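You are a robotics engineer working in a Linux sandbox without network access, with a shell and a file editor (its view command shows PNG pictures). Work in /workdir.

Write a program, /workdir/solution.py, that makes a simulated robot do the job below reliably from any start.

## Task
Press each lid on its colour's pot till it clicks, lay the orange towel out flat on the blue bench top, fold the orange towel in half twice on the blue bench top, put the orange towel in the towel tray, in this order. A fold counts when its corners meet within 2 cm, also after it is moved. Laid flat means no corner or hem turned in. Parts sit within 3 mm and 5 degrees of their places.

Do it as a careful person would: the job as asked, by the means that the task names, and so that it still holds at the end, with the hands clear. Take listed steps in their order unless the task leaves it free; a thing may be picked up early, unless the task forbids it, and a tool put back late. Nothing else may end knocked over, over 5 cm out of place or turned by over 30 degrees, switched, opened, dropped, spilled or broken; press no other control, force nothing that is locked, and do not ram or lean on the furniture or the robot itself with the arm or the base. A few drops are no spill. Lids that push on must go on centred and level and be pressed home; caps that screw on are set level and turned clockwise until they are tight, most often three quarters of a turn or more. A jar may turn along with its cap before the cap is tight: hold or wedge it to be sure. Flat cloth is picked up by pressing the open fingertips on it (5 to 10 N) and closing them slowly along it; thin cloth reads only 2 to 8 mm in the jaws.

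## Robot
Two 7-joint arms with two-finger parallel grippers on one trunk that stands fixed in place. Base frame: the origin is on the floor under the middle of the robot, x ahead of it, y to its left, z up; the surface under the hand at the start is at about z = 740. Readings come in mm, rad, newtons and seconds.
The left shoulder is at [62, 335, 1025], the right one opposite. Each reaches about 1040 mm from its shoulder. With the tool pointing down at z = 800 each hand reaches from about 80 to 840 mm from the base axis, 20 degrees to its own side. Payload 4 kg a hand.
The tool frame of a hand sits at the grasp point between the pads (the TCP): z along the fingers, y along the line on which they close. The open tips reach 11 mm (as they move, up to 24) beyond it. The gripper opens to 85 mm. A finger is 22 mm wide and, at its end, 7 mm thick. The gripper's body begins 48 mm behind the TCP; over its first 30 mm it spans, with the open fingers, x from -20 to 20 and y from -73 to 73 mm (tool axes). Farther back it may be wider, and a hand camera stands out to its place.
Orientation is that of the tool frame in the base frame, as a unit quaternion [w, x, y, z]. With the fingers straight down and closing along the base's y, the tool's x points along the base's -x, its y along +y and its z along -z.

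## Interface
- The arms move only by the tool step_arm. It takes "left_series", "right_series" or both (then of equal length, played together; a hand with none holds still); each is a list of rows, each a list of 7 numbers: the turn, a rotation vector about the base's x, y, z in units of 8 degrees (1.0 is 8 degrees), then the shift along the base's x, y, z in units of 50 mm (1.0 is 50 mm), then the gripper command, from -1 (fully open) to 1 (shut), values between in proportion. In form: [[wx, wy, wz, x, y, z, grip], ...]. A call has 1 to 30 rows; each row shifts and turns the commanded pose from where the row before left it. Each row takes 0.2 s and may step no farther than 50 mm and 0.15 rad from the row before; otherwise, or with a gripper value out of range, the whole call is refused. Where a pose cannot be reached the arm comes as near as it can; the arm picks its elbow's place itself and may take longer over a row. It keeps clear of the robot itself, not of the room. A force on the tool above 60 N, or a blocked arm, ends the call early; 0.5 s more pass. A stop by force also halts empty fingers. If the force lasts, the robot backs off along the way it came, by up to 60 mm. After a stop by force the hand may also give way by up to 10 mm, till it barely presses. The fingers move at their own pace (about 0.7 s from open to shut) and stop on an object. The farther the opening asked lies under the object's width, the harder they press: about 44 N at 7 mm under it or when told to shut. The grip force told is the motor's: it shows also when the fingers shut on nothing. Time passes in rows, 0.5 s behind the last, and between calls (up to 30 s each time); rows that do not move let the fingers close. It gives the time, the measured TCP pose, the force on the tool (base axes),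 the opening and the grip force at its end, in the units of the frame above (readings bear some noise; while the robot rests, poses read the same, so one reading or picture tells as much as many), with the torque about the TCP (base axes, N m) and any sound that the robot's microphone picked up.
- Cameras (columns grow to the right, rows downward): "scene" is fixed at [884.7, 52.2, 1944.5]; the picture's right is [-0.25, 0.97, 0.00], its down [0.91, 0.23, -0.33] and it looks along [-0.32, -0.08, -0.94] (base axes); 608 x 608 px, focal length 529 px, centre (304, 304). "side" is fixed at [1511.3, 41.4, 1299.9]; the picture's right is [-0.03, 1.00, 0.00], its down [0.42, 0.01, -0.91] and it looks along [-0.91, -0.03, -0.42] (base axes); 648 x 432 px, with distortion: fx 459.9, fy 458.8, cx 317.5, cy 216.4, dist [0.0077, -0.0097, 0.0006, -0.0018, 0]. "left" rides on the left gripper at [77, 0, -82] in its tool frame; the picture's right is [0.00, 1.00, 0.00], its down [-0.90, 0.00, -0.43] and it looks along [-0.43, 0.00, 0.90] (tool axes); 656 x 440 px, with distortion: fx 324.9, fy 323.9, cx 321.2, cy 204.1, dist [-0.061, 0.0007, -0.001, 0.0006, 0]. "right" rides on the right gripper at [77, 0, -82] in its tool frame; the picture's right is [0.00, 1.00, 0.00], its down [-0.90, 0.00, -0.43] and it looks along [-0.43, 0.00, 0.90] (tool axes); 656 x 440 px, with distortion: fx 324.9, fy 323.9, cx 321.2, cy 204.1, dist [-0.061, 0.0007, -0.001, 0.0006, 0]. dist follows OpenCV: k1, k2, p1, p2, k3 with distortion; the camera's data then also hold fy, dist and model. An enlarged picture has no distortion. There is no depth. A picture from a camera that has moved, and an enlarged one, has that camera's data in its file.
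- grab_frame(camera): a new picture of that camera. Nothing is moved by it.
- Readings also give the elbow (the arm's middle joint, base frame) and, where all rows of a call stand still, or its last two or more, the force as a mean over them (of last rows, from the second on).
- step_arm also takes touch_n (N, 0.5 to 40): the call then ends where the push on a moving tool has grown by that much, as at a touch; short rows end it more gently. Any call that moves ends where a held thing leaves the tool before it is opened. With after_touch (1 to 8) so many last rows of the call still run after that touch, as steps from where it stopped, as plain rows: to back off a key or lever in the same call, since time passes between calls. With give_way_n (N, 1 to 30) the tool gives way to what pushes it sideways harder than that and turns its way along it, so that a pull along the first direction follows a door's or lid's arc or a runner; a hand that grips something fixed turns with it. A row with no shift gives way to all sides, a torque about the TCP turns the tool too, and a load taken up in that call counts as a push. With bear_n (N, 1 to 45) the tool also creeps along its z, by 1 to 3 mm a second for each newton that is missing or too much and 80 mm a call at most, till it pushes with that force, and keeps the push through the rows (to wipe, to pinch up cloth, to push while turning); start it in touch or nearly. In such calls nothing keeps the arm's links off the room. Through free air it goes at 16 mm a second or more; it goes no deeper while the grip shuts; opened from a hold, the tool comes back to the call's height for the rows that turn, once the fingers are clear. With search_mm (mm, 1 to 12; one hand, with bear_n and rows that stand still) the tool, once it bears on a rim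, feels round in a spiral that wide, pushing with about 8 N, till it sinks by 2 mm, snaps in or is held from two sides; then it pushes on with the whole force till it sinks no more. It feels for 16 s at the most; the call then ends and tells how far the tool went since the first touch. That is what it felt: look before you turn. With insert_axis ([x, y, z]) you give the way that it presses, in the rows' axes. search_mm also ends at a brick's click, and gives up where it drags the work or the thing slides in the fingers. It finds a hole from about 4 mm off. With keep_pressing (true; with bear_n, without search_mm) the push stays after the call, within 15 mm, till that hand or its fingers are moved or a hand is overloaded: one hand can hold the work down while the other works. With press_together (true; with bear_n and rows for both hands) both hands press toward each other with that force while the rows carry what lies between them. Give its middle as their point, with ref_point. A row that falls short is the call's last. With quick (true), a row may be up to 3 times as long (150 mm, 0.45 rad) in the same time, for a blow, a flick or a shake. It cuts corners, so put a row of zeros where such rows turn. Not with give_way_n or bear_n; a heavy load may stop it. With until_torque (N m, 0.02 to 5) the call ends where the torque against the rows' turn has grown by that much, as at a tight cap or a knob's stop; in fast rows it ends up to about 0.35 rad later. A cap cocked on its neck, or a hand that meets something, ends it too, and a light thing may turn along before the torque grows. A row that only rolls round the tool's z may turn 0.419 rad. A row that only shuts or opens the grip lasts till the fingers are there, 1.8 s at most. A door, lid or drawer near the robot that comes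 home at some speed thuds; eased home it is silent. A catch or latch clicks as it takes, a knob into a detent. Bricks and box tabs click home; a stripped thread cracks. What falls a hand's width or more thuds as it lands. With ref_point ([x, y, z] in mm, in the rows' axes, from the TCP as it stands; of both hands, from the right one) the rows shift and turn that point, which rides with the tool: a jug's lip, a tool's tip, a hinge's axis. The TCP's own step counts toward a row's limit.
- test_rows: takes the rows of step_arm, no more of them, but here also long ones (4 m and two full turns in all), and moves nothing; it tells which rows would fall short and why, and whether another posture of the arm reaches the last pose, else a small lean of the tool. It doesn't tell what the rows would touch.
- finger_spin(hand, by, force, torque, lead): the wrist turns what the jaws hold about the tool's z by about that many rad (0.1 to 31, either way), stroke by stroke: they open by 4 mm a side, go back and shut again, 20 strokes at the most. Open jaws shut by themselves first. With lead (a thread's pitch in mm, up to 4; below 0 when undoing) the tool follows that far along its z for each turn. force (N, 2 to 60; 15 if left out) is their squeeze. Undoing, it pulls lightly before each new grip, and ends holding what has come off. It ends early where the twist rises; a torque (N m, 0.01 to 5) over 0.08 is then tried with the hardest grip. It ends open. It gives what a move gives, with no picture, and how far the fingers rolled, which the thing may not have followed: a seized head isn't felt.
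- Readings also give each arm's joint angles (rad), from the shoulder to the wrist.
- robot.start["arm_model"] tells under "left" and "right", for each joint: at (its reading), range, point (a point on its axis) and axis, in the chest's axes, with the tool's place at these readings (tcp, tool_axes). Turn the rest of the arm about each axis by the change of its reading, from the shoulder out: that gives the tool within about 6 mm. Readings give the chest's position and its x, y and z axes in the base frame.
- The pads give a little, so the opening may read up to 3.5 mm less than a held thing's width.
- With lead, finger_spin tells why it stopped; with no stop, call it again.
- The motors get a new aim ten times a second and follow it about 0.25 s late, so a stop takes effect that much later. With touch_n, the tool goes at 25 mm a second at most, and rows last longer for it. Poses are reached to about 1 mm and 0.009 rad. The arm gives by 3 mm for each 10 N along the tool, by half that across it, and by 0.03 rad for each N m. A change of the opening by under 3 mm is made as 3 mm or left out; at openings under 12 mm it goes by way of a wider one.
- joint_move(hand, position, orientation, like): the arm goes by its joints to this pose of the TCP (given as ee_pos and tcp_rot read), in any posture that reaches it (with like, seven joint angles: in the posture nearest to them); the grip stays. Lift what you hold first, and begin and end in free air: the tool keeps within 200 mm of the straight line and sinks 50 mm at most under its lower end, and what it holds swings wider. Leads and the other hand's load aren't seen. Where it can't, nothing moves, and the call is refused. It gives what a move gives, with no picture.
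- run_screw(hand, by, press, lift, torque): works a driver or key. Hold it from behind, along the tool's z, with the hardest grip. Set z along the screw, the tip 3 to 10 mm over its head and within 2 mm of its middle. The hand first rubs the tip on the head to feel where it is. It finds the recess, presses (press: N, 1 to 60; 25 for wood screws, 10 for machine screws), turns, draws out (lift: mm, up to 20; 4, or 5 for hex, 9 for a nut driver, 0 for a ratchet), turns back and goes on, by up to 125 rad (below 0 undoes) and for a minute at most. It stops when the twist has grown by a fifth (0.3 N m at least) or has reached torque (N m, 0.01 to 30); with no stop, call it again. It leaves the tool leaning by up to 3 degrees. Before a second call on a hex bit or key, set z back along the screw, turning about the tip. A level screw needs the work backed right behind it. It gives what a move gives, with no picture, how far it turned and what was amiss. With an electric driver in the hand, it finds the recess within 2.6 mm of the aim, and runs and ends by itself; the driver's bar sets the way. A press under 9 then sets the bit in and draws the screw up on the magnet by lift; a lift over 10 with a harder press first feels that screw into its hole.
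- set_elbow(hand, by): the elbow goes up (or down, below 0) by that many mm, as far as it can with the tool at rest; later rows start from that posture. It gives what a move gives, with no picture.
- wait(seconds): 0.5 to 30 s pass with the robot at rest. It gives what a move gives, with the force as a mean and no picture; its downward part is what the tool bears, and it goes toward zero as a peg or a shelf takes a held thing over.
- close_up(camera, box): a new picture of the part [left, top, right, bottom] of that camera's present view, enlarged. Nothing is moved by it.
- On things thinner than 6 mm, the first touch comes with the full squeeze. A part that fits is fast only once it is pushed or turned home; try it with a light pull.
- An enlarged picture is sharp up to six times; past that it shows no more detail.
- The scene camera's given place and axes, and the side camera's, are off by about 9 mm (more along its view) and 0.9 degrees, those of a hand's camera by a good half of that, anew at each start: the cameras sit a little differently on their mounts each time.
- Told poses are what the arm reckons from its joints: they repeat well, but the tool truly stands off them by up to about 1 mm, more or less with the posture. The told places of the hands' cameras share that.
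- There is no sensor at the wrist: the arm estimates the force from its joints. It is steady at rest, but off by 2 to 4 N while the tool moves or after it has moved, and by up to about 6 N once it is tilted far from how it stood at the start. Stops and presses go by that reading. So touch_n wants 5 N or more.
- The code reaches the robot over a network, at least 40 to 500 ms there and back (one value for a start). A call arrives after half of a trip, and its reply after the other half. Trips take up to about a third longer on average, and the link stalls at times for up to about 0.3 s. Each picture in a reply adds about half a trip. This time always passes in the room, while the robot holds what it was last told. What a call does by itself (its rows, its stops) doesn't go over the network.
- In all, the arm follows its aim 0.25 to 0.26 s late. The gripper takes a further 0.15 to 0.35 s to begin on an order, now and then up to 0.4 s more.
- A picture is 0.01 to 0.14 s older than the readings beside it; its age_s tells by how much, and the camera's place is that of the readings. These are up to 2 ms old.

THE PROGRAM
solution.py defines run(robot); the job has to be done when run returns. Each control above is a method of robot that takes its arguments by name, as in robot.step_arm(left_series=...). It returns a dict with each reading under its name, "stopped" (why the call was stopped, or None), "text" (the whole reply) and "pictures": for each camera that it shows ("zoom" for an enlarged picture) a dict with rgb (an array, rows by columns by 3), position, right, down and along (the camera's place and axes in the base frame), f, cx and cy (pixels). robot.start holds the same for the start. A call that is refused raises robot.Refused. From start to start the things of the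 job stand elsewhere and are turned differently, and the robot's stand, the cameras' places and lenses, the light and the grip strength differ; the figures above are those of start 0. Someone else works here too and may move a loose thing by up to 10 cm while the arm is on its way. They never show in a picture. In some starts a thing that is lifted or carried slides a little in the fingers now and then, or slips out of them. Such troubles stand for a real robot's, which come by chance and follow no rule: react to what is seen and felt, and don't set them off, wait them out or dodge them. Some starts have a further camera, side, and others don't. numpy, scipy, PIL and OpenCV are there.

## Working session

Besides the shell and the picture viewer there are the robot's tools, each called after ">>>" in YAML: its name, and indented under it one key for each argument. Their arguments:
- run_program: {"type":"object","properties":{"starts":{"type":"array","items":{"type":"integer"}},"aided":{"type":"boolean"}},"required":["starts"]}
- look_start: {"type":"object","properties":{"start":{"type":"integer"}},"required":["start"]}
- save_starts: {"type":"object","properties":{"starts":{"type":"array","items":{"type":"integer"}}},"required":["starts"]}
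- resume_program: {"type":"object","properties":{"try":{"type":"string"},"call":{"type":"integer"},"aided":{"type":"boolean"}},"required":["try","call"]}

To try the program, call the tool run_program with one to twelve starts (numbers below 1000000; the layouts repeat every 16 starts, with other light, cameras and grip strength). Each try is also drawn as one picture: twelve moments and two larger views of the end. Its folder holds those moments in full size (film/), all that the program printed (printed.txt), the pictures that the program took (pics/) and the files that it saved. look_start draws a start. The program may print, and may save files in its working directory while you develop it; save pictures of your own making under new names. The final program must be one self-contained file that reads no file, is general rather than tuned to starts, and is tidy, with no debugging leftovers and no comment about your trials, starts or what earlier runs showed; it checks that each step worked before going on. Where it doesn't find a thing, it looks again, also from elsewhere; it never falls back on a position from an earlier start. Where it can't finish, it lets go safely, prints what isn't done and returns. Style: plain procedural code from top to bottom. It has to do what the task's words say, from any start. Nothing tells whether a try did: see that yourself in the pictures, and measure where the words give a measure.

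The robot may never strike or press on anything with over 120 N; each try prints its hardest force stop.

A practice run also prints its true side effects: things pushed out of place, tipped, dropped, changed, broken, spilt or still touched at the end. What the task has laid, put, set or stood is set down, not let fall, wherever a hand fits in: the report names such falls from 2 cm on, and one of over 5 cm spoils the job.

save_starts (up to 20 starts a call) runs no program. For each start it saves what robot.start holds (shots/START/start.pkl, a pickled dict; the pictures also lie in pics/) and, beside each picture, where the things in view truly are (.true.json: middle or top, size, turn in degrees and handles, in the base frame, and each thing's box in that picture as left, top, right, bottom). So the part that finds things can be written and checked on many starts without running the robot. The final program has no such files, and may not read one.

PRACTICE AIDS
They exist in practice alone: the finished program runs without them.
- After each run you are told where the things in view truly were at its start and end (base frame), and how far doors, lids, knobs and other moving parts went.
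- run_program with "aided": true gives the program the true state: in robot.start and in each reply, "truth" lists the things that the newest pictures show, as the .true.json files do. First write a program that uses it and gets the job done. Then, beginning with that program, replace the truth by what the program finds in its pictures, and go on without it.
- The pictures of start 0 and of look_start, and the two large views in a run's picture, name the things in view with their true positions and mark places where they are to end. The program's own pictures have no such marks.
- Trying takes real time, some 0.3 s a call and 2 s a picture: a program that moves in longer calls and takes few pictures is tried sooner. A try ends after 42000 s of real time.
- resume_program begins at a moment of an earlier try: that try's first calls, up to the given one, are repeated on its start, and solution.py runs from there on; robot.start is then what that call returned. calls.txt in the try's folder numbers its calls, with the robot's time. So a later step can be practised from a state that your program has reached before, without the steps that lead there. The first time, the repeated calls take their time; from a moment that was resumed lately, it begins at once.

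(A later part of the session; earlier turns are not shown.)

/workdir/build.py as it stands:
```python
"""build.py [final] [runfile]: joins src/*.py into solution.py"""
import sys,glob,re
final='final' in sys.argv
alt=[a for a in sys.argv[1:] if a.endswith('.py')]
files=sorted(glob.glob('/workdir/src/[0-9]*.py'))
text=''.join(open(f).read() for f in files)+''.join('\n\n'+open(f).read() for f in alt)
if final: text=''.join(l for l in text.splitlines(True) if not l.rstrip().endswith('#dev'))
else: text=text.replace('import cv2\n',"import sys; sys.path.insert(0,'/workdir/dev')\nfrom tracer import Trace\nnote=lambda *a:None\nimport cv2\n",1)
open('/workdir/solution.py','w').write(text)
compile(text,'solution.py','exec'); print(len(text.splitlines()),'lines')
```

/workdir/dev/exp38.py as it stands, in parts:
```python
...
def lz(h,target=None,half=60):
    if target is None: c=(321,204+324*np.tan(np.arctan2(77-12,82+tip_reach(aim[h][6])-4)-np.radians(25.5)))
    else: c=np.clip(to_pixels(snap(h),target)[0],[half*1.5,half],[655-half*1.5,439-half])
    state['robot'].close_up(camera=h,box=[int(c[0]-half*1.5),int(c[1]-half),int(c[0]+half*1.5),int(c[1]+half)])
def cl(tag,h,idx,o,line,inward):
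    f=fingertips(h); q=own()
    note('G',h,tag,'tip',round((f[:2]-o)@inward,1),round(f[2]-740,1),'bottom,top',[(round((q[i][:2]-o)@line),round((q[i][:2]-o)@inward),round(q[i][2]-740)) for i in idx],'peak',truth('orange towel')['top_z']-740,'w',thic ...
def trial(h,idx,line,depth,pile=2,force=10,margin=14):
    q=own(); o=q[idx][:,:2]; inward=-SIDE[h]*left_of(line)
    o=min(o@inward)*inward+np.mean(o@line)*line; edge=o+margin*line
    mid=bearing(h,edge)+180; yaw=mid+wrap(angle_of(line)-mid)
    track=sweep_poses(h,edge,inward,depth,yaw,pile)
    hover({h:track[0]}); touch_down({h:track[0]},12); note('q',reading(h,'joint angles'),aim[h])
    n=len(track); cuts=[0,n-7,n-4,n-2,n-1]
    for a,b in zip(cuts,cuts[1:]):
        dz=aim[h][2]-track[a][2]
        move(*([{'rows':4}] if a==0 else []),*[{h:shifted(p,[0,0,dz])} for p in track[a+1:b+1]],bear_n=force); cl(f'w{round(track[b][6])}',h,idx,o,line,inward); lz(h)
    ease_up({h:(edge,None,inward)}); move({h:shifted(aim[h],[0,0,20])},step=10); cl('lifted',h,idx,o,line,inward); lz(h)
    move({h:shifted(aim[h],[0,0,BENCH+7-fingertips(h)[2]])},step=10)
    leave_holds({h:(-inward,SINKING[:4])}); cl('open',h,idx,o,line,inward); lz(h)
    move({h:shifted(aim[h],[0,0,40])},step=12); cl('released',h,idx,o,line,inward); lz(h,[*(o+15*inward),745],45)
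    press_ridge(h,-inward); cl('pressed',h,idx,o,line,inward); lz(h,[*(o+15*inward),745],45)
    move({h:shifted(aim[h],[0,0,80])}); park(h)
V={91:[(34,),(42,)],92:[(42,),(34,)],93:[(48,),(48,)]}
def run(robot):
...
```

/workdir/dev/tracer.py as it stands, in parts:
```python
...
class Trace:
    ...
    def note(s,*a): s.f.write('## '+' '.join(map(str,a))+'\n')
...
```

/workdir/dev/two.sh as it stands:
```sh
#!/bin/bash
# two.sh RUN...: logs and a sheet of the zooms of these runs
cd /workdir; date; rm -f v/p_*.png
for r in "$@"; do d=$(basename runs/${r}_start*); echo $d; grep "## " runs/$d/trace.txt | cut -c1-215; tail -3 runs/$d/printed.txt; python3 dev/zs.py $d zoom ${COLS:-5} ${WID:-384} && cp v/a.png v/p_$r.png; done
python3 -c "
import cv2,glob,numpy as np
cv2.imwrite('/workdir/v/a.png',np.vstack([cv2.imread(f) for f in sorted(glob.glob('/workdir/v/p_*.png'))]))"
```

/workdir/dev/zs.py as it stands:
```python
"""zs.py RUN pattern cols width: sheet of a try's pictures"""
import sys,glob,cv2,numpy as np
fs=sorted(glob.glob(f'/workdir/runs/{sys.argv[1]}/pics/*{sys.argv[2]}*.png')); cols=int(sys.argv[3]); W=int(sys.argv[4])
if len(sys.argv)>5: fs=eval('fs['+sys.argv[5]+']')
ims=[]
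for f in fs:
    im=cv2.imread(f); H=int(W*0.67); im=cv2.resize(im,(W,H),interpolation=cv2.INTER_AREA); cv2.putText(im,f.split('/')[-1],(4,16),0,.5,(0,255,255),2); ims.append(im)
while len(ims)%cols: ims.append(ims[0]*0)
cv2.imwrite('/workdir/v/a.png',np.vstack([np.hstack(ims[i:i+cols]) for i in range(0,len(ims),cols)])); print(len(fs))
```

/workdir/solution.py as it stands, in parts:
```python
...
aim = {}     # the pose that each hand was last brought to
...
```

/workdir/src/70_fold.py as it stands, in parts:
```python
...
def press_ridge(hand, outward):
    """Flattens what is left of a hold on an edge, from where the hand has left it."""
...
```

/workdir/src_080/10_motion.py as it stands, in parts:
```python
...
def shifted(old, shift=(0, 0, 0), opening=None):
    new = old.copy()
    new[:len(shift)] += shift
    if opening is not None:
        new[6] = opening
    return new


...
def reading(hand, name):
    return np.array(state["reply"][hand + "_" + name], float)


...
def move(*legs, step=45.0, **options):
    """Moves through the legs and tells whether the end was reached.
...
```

View /workdir/v/a.png

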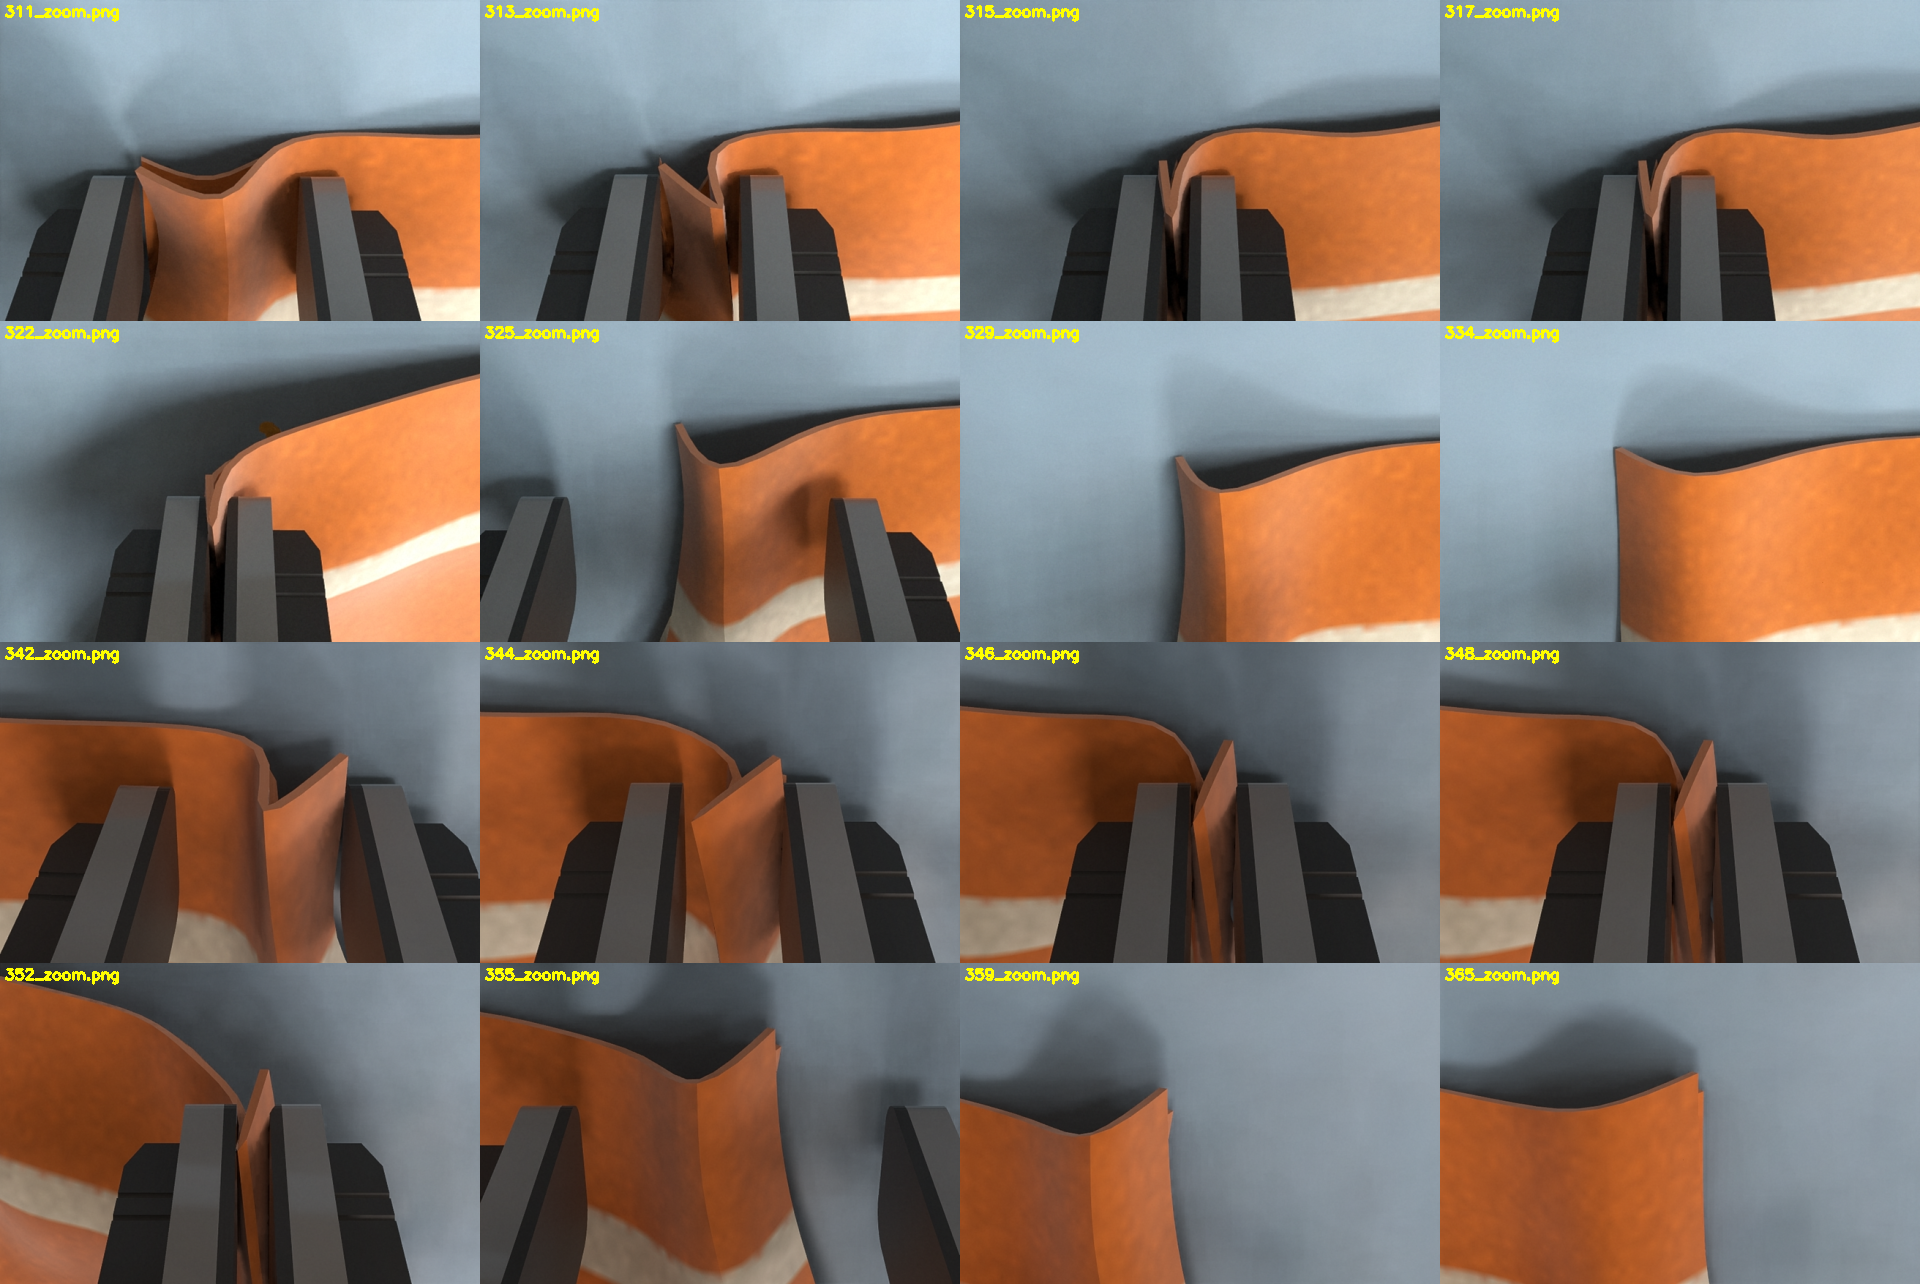

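```bash
cd /workdir && python3 - <<'E'
p='dev/exp38.py'; t=open(p).read()
t=t.replace("cuts=[0,n-7,n-4,n-2,n-1]","cuts=[0,n-1]").replace("cl('open',h,idx,o,line,inward); lz(h)","cl('open',h,idx,o,line,inward)").replace("; note('q',reading(h,'joint angles'),aim[h])","")
t=t.replace("V={91:[(34,),(42,)],92:[(42,),(34,)],93:[(48,),(48,)]}","V={92:[(42,),(47,)],93:[(47,),(53,)],94:[(53,),(61,)],95:[(61,),(38,)]}")
t=t.replace("    press_ridge(h,-inward)","    move({h:shifted(aim[h],[*((36-depth)*inward*.7),0])}); press_ridge(h,-inward)")
open(p,'w').write(t)
E
python3 build.py dev/common.py dev/exp38.py
```

```text
1733 lines
```

>>> resume_program:
  try: "080_start113"
  call: 260
  aided: true

```text
start 113: the program ran to its end; ended at 560 s after 46 calls; force stops 0; side effects: none; picture: runs/092_start113/film.png
truly, at the start (base frame, mm): red pot lid middle [498.0, -451.0, 746.0], turned -143.0 degrees; yellow pot lid middle [761.0, -437.0, 746.0], turned 164.0 degrees; green pot lid middle [372.0, -310.0, 746.0], turned 126.0 degrees; purple pot lid middle [460.0, -354.0, 746.0], turned -104.0 degrees; orange towel middle [543.0, 25.0, 758.0], its own corners [[528.0, -24.0, 741.0], [603.0, -65.0, 762.0], [643.0, 60.0, 741.0], [446.0, 154.0, 741.0]], 26% lying open; blue bench top top [680.0, 50.0, 740.0], turned -90.0 degrees; tray top [537.0, 434.0, 744.0], turned -109.0 degrees; towel tray middle [537.0, 434.0, 757.0], turned -109.0 degrees
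truly, at the end (base frame, mm): red pot lid middle [406.0, -250.0, 783.0], turned -114.0 degrees; yellow pot lid middle [482.0, -250.0, 783.0], turned -176.0 degrees; green pot lid middle [558.0, -250.0, 783.0], turned 130.0 degrees; purple pot lid middle [634.0, -250.0, 783.0], turned -93.0 degrees; orange towel middle [466.0, 30.0, 743.0], its own corners [[363.0, -108.0, 741.0], [363.0, 158.0, 741.0], [363.0, 173.0, 741.0], [359.0, -110.0, 742.0]], 50% lying open; blue bench top top [680.0, 50.0, 740.0], turned -90.0 degrees; tray top [537.0, 434.0, 744.0], turned -109.0 degrees; towel tray middle [537.0, 434.0, 757.0], turned -109.0 degrees
```

>>> resume_program:
  try: "080_start113"
  call: 260
  aided: true

```text
start 113: the program ran to its end; ended at 557 s after 45 calls; force stops 0; side effects: none; picture: runs/093_start113/film.png
truly, at the start (base frame, mm): red pot lid middle [498.0, -451.0, 746.0], turned -143.0 degrees; yellow pot lid middle [761.0, -437.0, 746.0], turned 164.0 degrees; green pot lid middle [372.0, -310.0, 746.0], turned 126.0 degrees; purple pot lid middle [460.0, -354.0, 746.0], turned -104.0 degrees; orange towel middle [543.0, 25.0, 758.0], its own corners [[528.0, -24.0, 741.0], [603.0, -65.0, 762.0], [643.0, 60.0, 741.0], [446.0, 154.0, 741.0]], 26% lying open; blue bench top top [680.0, 50.0, 740.0], turned -90.0 degrees; tray top [537.0, 434.0, 744.0], turned -109.0 degrees; towel tray middle [537.0, 434.0, 757.0], turned -109.0 degrees
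truly, at the end (base frame, mm): red pot lid middle [406.0, -250.0, 783.0], turned -114.0 degrees; yellow pot lid middle [482.0, -250.0, 783.0], turned -176.0 degrees; green pot lid middle [558.0, -250.0, 783.0], turned 130.0 degrees; purple pot lid middle [634.0, -250.0, 783.0], turned -93.0 degrees; orange towel middle [464.0, 29.0, 743.0], its own corners [[367.0, -118.0, 741.0], [368.0, 151.0, 741.0], [356.0, 153.0, 741.0], [364.0, -106.0, 743.0]], 49% lying open; blue bench top top [680.0, 50.0, 740.0], turned -90.0 degrees; tray top [537.0, 434.0, 744.0], turned -109.0 degrees; towel tray middle [537.0, 434.0, 757.0], turned -109.0 degrees
```

>>> resume_program:
  try: "080_start113"
  call: 260
  aided: true

```text
start 113: the program ran to its end; ended at 557 s after 45 calls; force stops 0; side effects: none; picture: runs/094_start113/film.png
truly, at the start (base frame, mm): red pot lid middle [498.0, -451.0, 746.0], turned -143.0 degrees; yellow pot lid middle [761.0, -437.0, 746.0], turned 164.0 degrees; green pot lid middle [372.0, -310.0, 746.0], turned 126.0 degrees; purple pot lid middle [460.0, -354.0, 746.0], turned -104.0 degrees; orange towel middle [543.0, 25.0, 758.0], its own corners [[528.0, -24.0, 741.0], [603.0, -65.0, 762.0], [643.0, 60.0, 741.0], [446.0, 154.0, 741.0]], 26% lying open; blue bench top top [680.0, 50.0, 740.0], turned -90.0 degrees; tray top [537.0, 434.0, 744.0], turned -109.0 degrees; towel tray middle [537.0, 434.0, 757.0], turned -109.0 degrees
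truly, at the end (base frame, mm): red pot lid middle [406.0, -250.0, 783.0], turned -114.0 degrees; yellow pot lid middle [482.0, -250.0, 783.0], turned -176.0 degrees; green pot lid middle [558.0, -250.0, 783.0], turned 130.0 degrees; purple pot lid middle [634.0, -250.0, 783.0], turned -93.0 degrees; orange towel middle [460.0, 33.0, 743.0], its own corners [[360.0, -105.0, 741.0], [358.0, 168.0, 741.0], [354.0, 173.0, 741.0], [357.0, -112.0, 741.0]], 51% lying open; blue bench top top [680.0, 50.0, 740.0], turned -90.0 degrees; tray top [537.0, 434.0, 744.0], turned -109.0 degrees; towel tray middle [537.0, 434.0, 757.0], turned -109.0 degrees
```

>>> resume_program:
  try: "080_start113"
  call: 260
  aided: true

```text
start 113: the program ran to its end; ended at 558 s after 45 calls; force stops 0; side effects: none; picture: runs/095_start113/film.png
truly, at the start (base frame, mm): red pot lid middle [498.0, -451.0, 746.0], turned -143.0 degrees; yellow pot lid middle [761.0, -437.0, 746.0], turned 164.0 degrees; green pot lid middle [372.0, -310.0, 746.0], turned 126.0 degrees; purple pot lid middle [460.0, -354.0, 746.0], turned -104.0 degrees; orange towel middle [543.0, 25.0, 758.0], its own corners [[528.0, -24.0, 741.0], [603.0, -65.0, 762.0], [643.0, 60.0, 741.0], [446.0, 154.0, 741.0]], 26% lying open; blue bench top top [680.0, 50.0, 740.0], turned -90.0 degrees; tray top [537.0, 434.0, 744.0], turned -109.0 degrees; towel tray middle [537.0, 434.0, 757.0], turned -109.0 degrees
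truly, at the end (base frame, mm): red pot lid middle [406.0, -250.0, 783.0], turned -114.0 degrees; yellow pot lid middle [482.0, -250.0, 783.0], turned -176.0 degrees; green pot lid middle [558.0, -250.0, 783.0], turned 130.0 degrees; purple pot lid middle [634.0, -250.0, 783.0], turned -93.0 degrees; orange towel middle [461.0, 29.0, 743.0], its own corners [[358.0, -83.0, 741.0], [362.0, 165.0, 742.0], [357.0, 167.0, 742.0], [357.0, -111.0, 741.0]], 50% lying open; blue bench top top [680.0, 50.0, 740.0], turned -90.0 degrees; tray top [537.0, 434.0, 744.0], turned -109.0 degrees; towel tray middle [537.0, 434.0, 757.0], turned -109.0 degrees
```

```bash
cd /workdir && COLS=8 WID=245 bash dev/two.sh 092 093 094 095
```

```text
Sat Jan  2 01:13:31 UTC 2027
092_start113
## TRIAL right (42,)
## G right w0 tip 41.1 1.8 bottom,top [(2, 38, 1), (0, 38, 6)] peak 19.0 w 6.3 g 9.9 Fz 9.8
## slack [('right', 5.1, 5.6)]
## pinched right [ 380. -120.] w 4.5 g 20.0 lean 6 twist 90
## G right lifted tip 41.2 31.5 bottom,top [(2, 40, 30), (-2, 39, 35)] peak 48.0 w 4.5 g 20.4 Fz 0.1
## G right open tip 22.2 8.0 bottom,top [(-2, 17, 1), (-6, 16, 4)] peak 15.0 w 39.9 g 0.0 Fz 1.4
## G right released tip 21.8 48.5 bottom,top [(-2, 17, 1), (-6, 16, 4)] peak 15.0 w 39.9 g 0.0 Fz 0.3
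## G right pressed tip 3.5 48.6 bottom,top [(-2, 12, 1), (-6, 11, 2)] peak 13.0 w 39.9 g 0.1 Fz -0.7
## TRIAL left (47,)
## G left w0 tip 46.7 1.4 bottom,top [(4, 43, 2), (1, 41, 15)] peak 28.0 w 8.4 g 21.9 Fz 10.3
## pinched left [381. 179.] w 7.5 g 19.6 lean 6 twist -90
## G left lifted tip 47.2 31.8 bottom,top [(3, 43, 28), (-1, 42, 46)] peak 58.0 w 7.5 g 20.1 Fz -1.1
## G left open tip 27.8 8.0 bottom,top [(1, 26, 1), (-4, 21, 2)] peak 16.0 w 39.9 g 0.1 Fz -0.7
## G left released tip 28.4 47.7 bottom,top [(1, 26, 1), (-3, 18, 2)] peak 17.0 w 39.9 g 0.1 Fz 0.4
## G left pressed tip 6.4 47.8 bottom,top [(-3, 21, 1), (-3, 6, 1)] peak 15.0 w 39.9 g 0.1 Fz -1.4
8
093_start113
## TRIAL right (47,)
## G right w0 tip 46.4 1.8 bottom,top [(4, 42, 2), (0, 42, 4)] peak 20.0 w 10.5 g 28.7 Fz 8.0
## pinched right [ 380. -120.] w 10.5 g 27.7 lean 6 twist 90
## G right lifted tip 46.3 32.0 bottom,top [(0, 14, 1), (0, 42, 34)] peak 50.0 w 10.5 g 27.5 Fz 0.4
## G right open tip 27.5 8.8 bottom,top [(0, 5, 1), (-2, 21, 6)] peak 20.0 w 39.9 g 0.0 Fz 0.1
## G right released tip 27.0 48.7 bottom,top [(0, 5, 1), (-2, 21, 6)] peak 20.0 w 39.9 g 0.0 Fz -0.8
## G right pressed tip 5.9 48.3 bottom,top [(0, 5, 1), (-2, 17, 4)] peak 19.0 w 39.9 g 0.0 Fz -0.6
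## TRIAL left (53,)
## G left w0 tip 52.5 1.5 bottom,top [(3, 52, 3), (-4, 50, 12)] peak 27.0 w 3.6 g 29.7 Fz 8.5
## pinched left [378. 176.] w 3.3 g 29.3 lean 6 twist -90
## G left lifted tip 52.0 30.9 bottom,top [(2, 51, 33), (-5, 50, 41)] peak 56.0 w 3.3 g 30.0 Fz -0.8
## G left open tip 33.4 9.0 bottom,top [(-2, 31, 1), (-9, 29, 1)] peak 18.0 w 40.8 g 0.1 Fz 0.2
## G left released tip 33.6 48.8 bottom,top [(-2, 29, 1), (-9, 27, 1)] peak 18.0 w 40.8 g 0.1 Fz -0.2
## G left pressed tip 7.2 49.2 bottom,top [(3, 25, 1), (-9, 23, 1)] peak 18.0 w 40.8 g 0.0 Fz -0.8
8
094_start113
## TRIAL right (53,)
## G right w0 tip 51.8 1.8 bottom,top [(2, 48, 2), (2, 48, 5)] peak 27.0 w 8.1 g 21.2 Fz 10.1
## pinched right [ 380. -120.] w 7.2 g 18.0 lean 6 twist 90
## G right lifted tip 52.2 32.7 bottom,top [(2, 51, 31), (0, 50, 36)] peak 58.0 w 7.2 g 17.9 Fz 0.3
## G right open tip 32.8 8.0 bottom,top [(-6, 22, 1), (-6, 14, 1)] peak 14.0 w 39.6 g 0.1 Fz 0.3
## G right released tip 33.0 47.6 bottom,top [(-6, 22, 1), (-6, 14, 1)] peak 14.0 w 39.6 g 0.0 Fz -0.7
## G right pressed tip 7.0 48.8 bottom,top [(-6, 17, 1), (-6, 8, 1)] peak 12.0 w 39.6 g 0.1 Fz 0.0
## TRIAL left (61,)
## G left w0 tip 60.5 1.3 bottom,top [(6, 59, 3), (2, 58, 4)] peak 33.0 w 4.8 g 29.6 Fz 10.6
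## pinched left [379. 177.] w 4.8 g 29.8 lean 6 twist -90
## G left lifted tip 60.6 30.9 bottom,top [(5, 60, 32), (1, 59, 34)] peak 62.0 w 4.8 g 30.1 Fz -1.0
## G left open tip 41.6 8.4 bottom,top [(-2, 21, 1), (-6, 21, 3)] peak 27.0 w 40.5 g 0.1 Fz 0.5
## G left released tip 41.5 49.0 bottom,top [(-2, 19, 1), (-10, 17, 1)] peak 23.0 w 40.5 g 0.0 Fz -0.5
## G left pressed tip 9.0 49.4 bottom,top [(-6, 9, 1), (-10, 4, 1)] peak 13.0 w 40.5 g 0.0 Fz -0.6
8
095_start113
## TRIAL right (61,)
## G right w0 tip 60.9 1.9 bottom,top [(4, 60, 6), (2, 59, 7)] peak 33.0 w 3.9 g 29.8 Fz 10.1
## pinched right [ 380. -120.] w 3.6 g 29.8 lean 6 twist 90
## G right lifted tip 61.1 32.0 bottom,top [(4, 60, 37), (2, 59, 38)] peak 63.0 w 3.6 g 29.4 Fz 0.8
## G right open tip 41.8 8.0 bottom,top [(-8, 32, 1), (-4, 23, 2)] peak 24.0 w 39.9 g 0.1 Fz 0.6
## G right released tip 41.5 48.2 bottom,top [(-8, 32, 1), (-8, 21, 3)] peak 23.0 w 39.9 g 0.0 Fz 0.6
## G right pressed tip 10.4 48.8 bottom,top [(-8, 37, 1), (-6, 5, 1)] peak 15.0 w 39.9 g 0.3 Fz 0.4
## TRIAL left (38,)
## G left w0 tip 37.0 1.4 bottom,top [(6, 35, 4), (-1, 34, 4)] peak 20.0 w 7.2 g 16.1 Fz 11.3
## pinched left [376. 174.] w 3.6 g 29.8 lean 6 twist -90
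## G left lifted tip 38.6 31.3 bottom,top [(5, 38, 34), (-3, 37, 34)] peak 50.0 w 3.6 g 29.4 Fz -0.7
## G left open tip 19.2 8.2 bottom,top [(1, 12, 5), (-5, 10, 6)] peak 16.0 w 40.5 g 0.1 Fz -0.1
## G left released tip 18.8 48.0 bottom,top [(1, 12, 5), (-5, 10, 6)] peak 16.0 w 40.5 g 0.0 Fz -1.4
## G left pressed tip 3.0 48.5 bottom,top [(0, 9, 2), (-5, 7, 2)] peak 16.0 w 40.5 g 0.0 Fz -0.5
8
```

View /workdir/v/a.png

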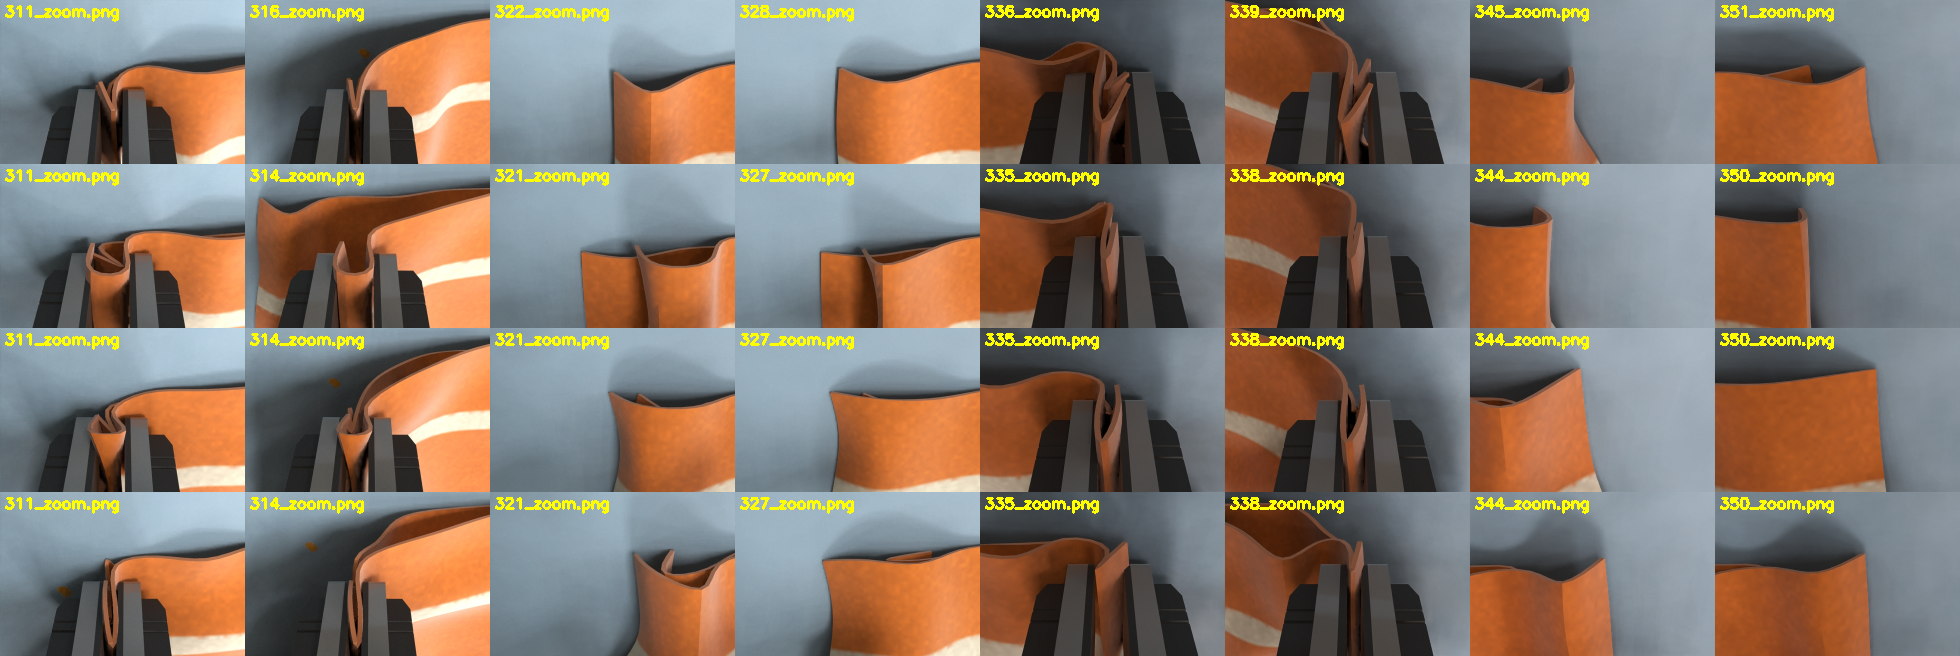

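```bash
cd /workdir && cat runs/080_start127/printed.txt; grep -n "yellow" runs/080_start127/trace.txt | head -40 | cut -c1-200
```

```text
Stopped, as the yellow lid was not found. Not done: pressing all lids on; spreading and folding the towel and putting it in the tray
4:     yellow pot lid ([780.0, -360.0, 746.0], 0)
141:## lid yellow [ 780.3 -360.3] [ 7.781e+02 -3.602e+02  7.648e+02  6.000e+00 -2.000e-01  1.780e+02
152:     yellow pot lid ([780.0, -360.0, 747.0], 0)
155:     yellow pot lid ([436.0, -348.0, 811.0], 0)
159:## pot yellow [ 482.4 -350. ] [ 482.13094402 -349.98552195]
162:     yellow pot lid ([481.0, -350.0, 799.0], 1)
165:     yellow pot lid ([478.0, -350.0, 823.0], 3)
169:     yellow pot lid ([441.0, -349.0, 775.0], 91)
172:     yellow pot lid ([441.0, -349.0, 775.0], 90)
```

```bash
cd /workdir && cat dev/story.py; python3 dev/story.py '080_start117' | cut -c1-250
```

```text
"""story.py RUNGLOB: the towel part of a trace, short"""
import sys,glob,re,numpy as np
for run in sorted(glob.glob('/workdir/runs/'+sys.argv[1])):
    print('==',run[14:]); t=0; n=0; on=False; tw=None; pre=None; ex=''; head=''
    for l in open(run+'/trace.txt'):
        l=l.rstrip(); m=re.search(r' t=([\d.]+)',l)
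        if m: t=float(m[1])
        if re.match(r'\d+ ',l): n=int(l.split()[0]); head=l.split()[2]
        if l.startswith('     towel'): tw=np.array(eval(l[11:l.index('open')]))
        if l.startswith('## tray'): on=True
        if not on and 'all' not in sys.argv: continue
        c=lambda x:re.sub(r'array|np.float64|\s+(?=[\s\],])|\.(?=[,\] ])|(?<=\[) +','',x)
        if l.startswith('## examine'):
            f=re.findall(r'\]\), array\(\[([^\]]*)\]',l); ex=round(max(map(float,f[0].split(','))),1) if f else None
        elif l.startswith('## pinched'):
            p=np.array(re.search(r'\[([^\]]*)\]',l)[1].split(),float); d=np.linalg.norm(tw[:,:2]-p,axis=1) if tw is not None else [0]
            w=l.split(' w ')[1].split(); print(f'   {n} t{t:.0f} pinch {l.split()[2][0]} c{np.argmin(d)}@{min(d):.0f} flaw {ex} w {w[0]} lean {w[4]} tw {w[6]}'); ex=''
        elif l.startswith('## LOST'): print(n,f't{t:.0f} LOST',re.findall(r'in (\w+)',l))
        elif l.startswith('## peaks'): print('  ',n,'peaks',re.findall(r'\), ([\d.]+), (?:np.float64\()?(-?[\d.]+)\)?, (\d+)\)',l)[:3])
        elif l.startswith('## taut'): print('  ',l[3:].split('[')[0])
        elif l.startswith('## REPORT'):
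            if 'overview' in l or 'smoothed' in l: o=eval(l[l.index('[['):]); print('  ',n,l[10:l.index('[[')],[q[2] for q in o])
        elif l.startswith('## shape'):
            x=c(l[9:]); sz=re.findall(r'\[([^\]]*)\]',x)
            if float(sz[-1].split()[0])<60 and float(x.split()[-1])<7 and x!=pre: print('      shape',x)
            pre=x
        elif l.startswith('## undist'):
            if min(eval(l[15:].replace('None','0')))<.97: print('  ',n,c(l[3:]))
        elif l.startswith(('## ACTION','## STAGE','## strip','## tray','## keeper','## strokes','REF')): print(n,f't{t:.0f}',c(l[3:])[:110])
        elif '!!' in l and 'changed by as much' not in l and 'pushes with' not in l: print('  ',n,head[:40],l.strip()[3:130])
== 080_start117
157 t242 tray [524 332] 20 [301 241]
160 t248 strip 271.0 [-319 168]
   166 overview hems 88 211 sides 179 144 diag 134 263 top 790.0 open 0.28  [1, 11, 1, 1]
166 t252 ACTION 0 []
   174 t267 pinch l c0@43 flaw 0.9 w 2.3 lean 0 tw -170
179 t281 keeper left False 2.3 [1.2]
   187 t297 pinch r c2@28 flaw 1.1 w 2.1 lean 0 tw -161
   taut True 298 
   196 raise_elbow<lay_as_triangle<take_hem_by_ left hand out of reach, approached as far as the arm can: row 1
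   199 peaks [('0.4', '0.89', '207'), ('1.2', '-0.43', '95'), ('1.3', '0.05', '286')]
   207 t335 pinch r c1@23 flaw 0.3 w 2.3 lean 0 tw -176
   taut False 257 
```

```bash
cd /workdir && sed -n 155,178p runs/080_start127/trace.txt | cut -c1-260; echo; awk '/^207 /,/^226 /' runs/080_start117/trace.txt | cut -c1-230
```

```text
     yellow pot lid ([436.0, -348.0, 811.0], 0)
76 step snap<bring_lid<cap_pot right=1 t=120.5 real=91
     r [434.8, -347.7, 825.5] F=[2.2, 0.8, -0.8] w=48.7 g=35.5 q=[0.1, 0.5, 0.3, 2.2, -0.3, 0.4, 0.3]
77 grab snap<bring_lid<cap_pot<cap_pots camer=right
## pot yellow [ 482.4 -350. ] [ 482.13094402 -349.98552195]
78 step bring_lid<cap_pot<cap_pots right=5 t=122.3 real=93
     r [480.0, -349.7, 813.3] F=[0.1, 0.4, 1.8] w=48.7 g=34.8 q=[0.1, 0.5, 0.3, 2.0, -0.3, 0.5, 0.3]
     yellow pot lid ([481.0, -350.0, 799.0], 1)
79 step seat_lid<cap_pot<cap_pots right=8 touch=6 t=125.0 real=96
     r [480.1, -349.8, 797.9] F=[0.8, 0.1, -1.4] w=48.5 g=33.7 q=[0.1, 0.6, 0.2, 2.0, -0.3, 0.4, 0.3]
     yellow pot lid ([478.0, -350.0, 823.0], 3)
## seated 12.9 [-0.1  0.1]
80 step set_opening<cap_pot<cap_pots right=1 t=126.3 real=97
     r [480.0, -349.9, 799.0] F=[0.6, 0.3, -0.5] w=64.3 g=0.0 q=[0.1, 0.6, 0.2, 2.0, -0.3, 0.4, 0.3]
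     yellow pot lid ([441.0, -349.0, 775.0], 91)
81 step cap_pot<cap_pots right=1 t=127.1 real=98
     r [480.4, -350.2, 844.0] F=[0.5, 0.6, -1.5] w=64.3 g=0.1 q=[0.2, 0.5, 0.3, 2.0, -0.3, 0.6, 0.3]
     yellow pot lid ([441.0, -349.0, 775.0], 90)
82 step cross<travel<press_lid_home right=1 t=128.4 real=99
     r [482.1, -349.9, 844.3] F=[0.0, 0.6, -0.6] w=0.0 g=26.9 q=[0.2, 0.5, 0.3, 1.9, -0.2, 0.8, 0.2]
83 step set_opening<press_lid_home<cap_pot right=1 t=129.2 real=99
     r [482.1, -349.9, 844.5] F=[0.1, 0.6, -0.5] w=0.0 g=27.6 q=[0.2, 0.5, 0.3, 1.9, -0.2, 0.8, 0.2]
84 step press_lid_home<cap_pot<cap_pots right=2 t=130.2 real=100
     r [482.2, -350.1, 822.9] F=[0.0, -0.2, 1.3] w=0.0 g=27.2 q=[0.2, 0.6, 0.3, 1.9, -0.3, 0.7, 0.3]

207 step ease_up<pinch<take_corner right=6 t=334.8 real=619
     r [450.1, 31.2, 774.6] F=[0.3, 0.1, -1.1] w=2.3 g=36.8 q=[1.1, 0.9, 0.5, 1.6, -0.5, 0.9, 0.1]
     towel [[571, 132, 744], [427, 34, 741], [600, -250, 741], [542, -136, 741]] open=0.45 top=827.0
## pinched right [450.  31.] w 2.3 g 36.8 lean 0 twist -176
208 step carry<hoist<lay_from_hem left_=2 right=2 t=335.8 real=625
     l [630.4, 54.4, 852.1] F=[0.2, 0.2, -2.0] w=2.3 g=36.6 q=[0.4, 0.9, -0.1, 1.0, 0.1, 1.2, 1.3]
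     r [450.1, 30.6, 795.7] F=[0.8, 0.3, -1.4] w=2.3 g=36.9 q=[1.1, 0.8, 0.5, 1.5, -0.5, 0.9, 0.1]
     towel [[609, 120, 744], [435, 21, 755], [605, -247, 741], [541, -132, 741]] open=0.44 top=847.0
209 step carry<hoist<lay_from_hem left_=27 right=27 t=341.9 real=661
     l [569.2, 31.8, 1201.5] F=[-1.4, 0.0, -0.7] w=2.3 g=36.7 q=[0.3, 0.6, -0.3, 0.6, -0.0, 1.7, 1.2]
     r [570.1, -182.3, 1199.7] F=[0.6, 0.5, 0.8] w=2.3 g=37.0 q=[0.4, 0.5, 0.7, 0.8, -0.6, 1.9, 1.5]
     towel [[543, 28, 1063], [571, -189, 1156], [588, -11, 833], [542, 8, 906]] open=0.12 top=1197.0
210 step tauten<lay_from_hem<spread_towel left_=10 right=10 touch=8 t=344.7 real=676
     l [566.0, 55.9, 1200.4] F=[0.7, -1.9, -1.9] w=2.3 g=36.6 q=[0.4, 0.6, -0.2, 0.6, 0.1, 1.8, 1.2]
     r [567.6, -204.2, 1201.8] F=[1.2, 1.3, -0.2] w=2.3 g=37.5 q=[0.6, 0.5, 0.8, 0.8, -0.4, 1.8, 1.5]
     towel [[532, 38, 1073], [570, -221, 1161], [580, -74, 842], [566, 77, 905]] open=0.12 top=1193.0
## taut False 257 [ 0.7 -1.9 -1.9] [ 1.2  1.3 -0.2]
211 step carry<lay_from_hem<spread_towel left_=12 right=12 t=347.8 real=694
     l [791.1, 58.5, 1161.5] F=[-0.8, -2.5, -0.2] w=2.3 g=37.0 q=[0.3, 0.8, -0.2, 0.6, 0.2, 1.1, 1.3]
     r [792.9, -206.4, 1162.5] F=[-0.7, 0.7, 0.0] w=2.3 g=36.7 q=[0.4, 0.7, 0.7, 0.6, -0.6, 1.3, 1.5]
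     towel [[769, 36, 1034], [811, -220, 1124], [792, -67, 806], [834, 71, 871]] open=0.11 top=1157.0
212 grab side_view<lay_from_hem<spread_towel<see_to_towel camer=side
213 step carry<lay_from_hem<spread_towel left_=30 right=30 t=354.6 real=733
     l [266.1, 54.6, 786.9] F=[0.5, -1.2, -1.2] w=2.3 g=36.7 q=[0.8, 0.5, -0.2, 2.2, 0.2, 0.3, 0.7]
     r [266.6, -203.3, 788.7] F=[1.6, 1.4, 0.6] w=2.3 g=36.3 q=[0.9, 0.5, 0.5, 2.5, -0.7, 0.4, 1.7]
     towel [[325, 39, 741], [261, -221, 749], [594, -94, 741], [499, 121, 747]] open=0.62 top=781.0
214 step carry<lay_from_hem<spread_towel left_=2 right=2 t=355.6 real=739
     l [222.0, 55.1, 776.4] F=[1.5, -1.3, 0.3] w=2.3 g=36.3 q=[0.9, 0.5, -0.2, 2.3, 0.2, 0.2, 0.6]
     r [225.2, -201.1, 778.7] F=[0.7, 0.7, -0.8] w=2.3 g=36.5 q=[1.0, 0.5, 0.5, 2.5, -0.6, 0.5, 1.6]
     towel [[201, 41, 647], [215, -222, 741], [552, -101, 741], [475, 133, 745]] open=0.68 top=770.0
## REPORT laid hems 280 246 sides 305 358 diag 390 440 top 770.0 open 0.68 [[201, 41, -93], [215, -222, 1], [552, -101, 1], [475, 133, 5]]
215 step set_opening<let_go<lay_from_hem left_=1 right=1 t=357.1 real=746
     l [221.8, 54.9, 776.3] F=[0.4, -1.1, -0.6] w=49.6 g=0.0 q=[0.9, 0.5, -0.1, 2.3, 0.2, 0.2, 0.6]
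     r [224.8, -201.1, 778.7] F=[1.2, -0.7, -1.4] w=50.4 g=0.0 q=[1.0, 0.5, 0.5, 2.5, -0.6, 0.4, 1.6]
     towel [[288, 205, 1], [381, -32, 14], [221, -216, 188], [197, 51, 230]] open=0.31 top=269.0
216 step withdraw<let_go<lay_from_hem left_=3 right=3 t=358.4 real=749
     l [222.2, 58.4, 826.8] F=[0.7, -0.4, -0.6] w=49.6 g=0.1 q=[0.8, 0.4, -0.2, 2.3, 0.1, 0.4, 0.6]
     r [233.2, -197.5, 828.0] F=[2.1, -2.3, -2.1] w=50.4 g=0.1 q=[1.1, 0.4, 0.7, 2.4, -0.4, 0.7, 1.4]
     towel [[279, 198, 4], [379, -33, 17], [272, -237, 1], [299, -30, 12]] open=0.27 top=46.0
217 step cross<travel<park right=18 t=362.6 real=752
     r [390.9, -555.9, 998.9] F=[1.2, -0.1, -0.6] w=85.3 g=0.1 q=[0.3, 0.5, 1.3, 1.7, -0.5, 1.3, 0.6]
218 step cross<travel<look left_=10 t=365.2 real=754
     l [500.9, 15.3, 1154.8] F=[-0.4, 0.4, -1.8] w=85.3 g=0.1 q=[0.3, 0.4, -0.2, 1.1, -0.3, 1.5, 1.1]
219 step snap<look<look_down left_=1 t=366.1 real=755
     l [501.0, 15.3, 1154.1] F=[-1.0, 0.1, -1.0] w=85.3 g=0.0 q=[0.3, 0.4, -0.2, 1.1, -0.3, 1.5, 1.1]
220 grab snap<look<look_down<overview camer=left
221 step cross<travel<look left_=5 t=367.9 real=757
     l [500.6, 215.5, 1155.0] F=[-0.7, -0.5, -1.7] w=85.3 g=0.0 q=[-0.1, 0.3, -0.1, 1.2, -0.4, 1.6, 1.5]
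222 step snap<look<look_down left_=1 t=368.8 real=757
     l [500.8, 214.9, 1154.8] F=[-0.5, -0.8, -1.3] w=85.3 g=0.1 q=[-0.1, 0.3, -0.1, 1.2, -0.4, 1.6, 1.5]
223 grab snap<look<look_down<overview camer=left
224 step cross<travel<park left_=19 t=373.5 real=761
     l [392.4, 555.0, 999.8] F=[-0.5, -2.1, -1.1] w=85.3 g=0.1 q=[-0.3, 0.3, 0.4, 1.7, -0.1, 1.2, 0.1]
225 step cross<travel<look right=19 t=377.9 real=763
     r [501.0, -365.1, 1155.1] F=[1.7, -1.1, 0.7] w=85.3 g=0.0 q=[0.0, 0.4, 0.7, 1.1, -0.6, 1.9, 2.0]
226 step snap<look<look_down right=1 t=378.8 real=764
```

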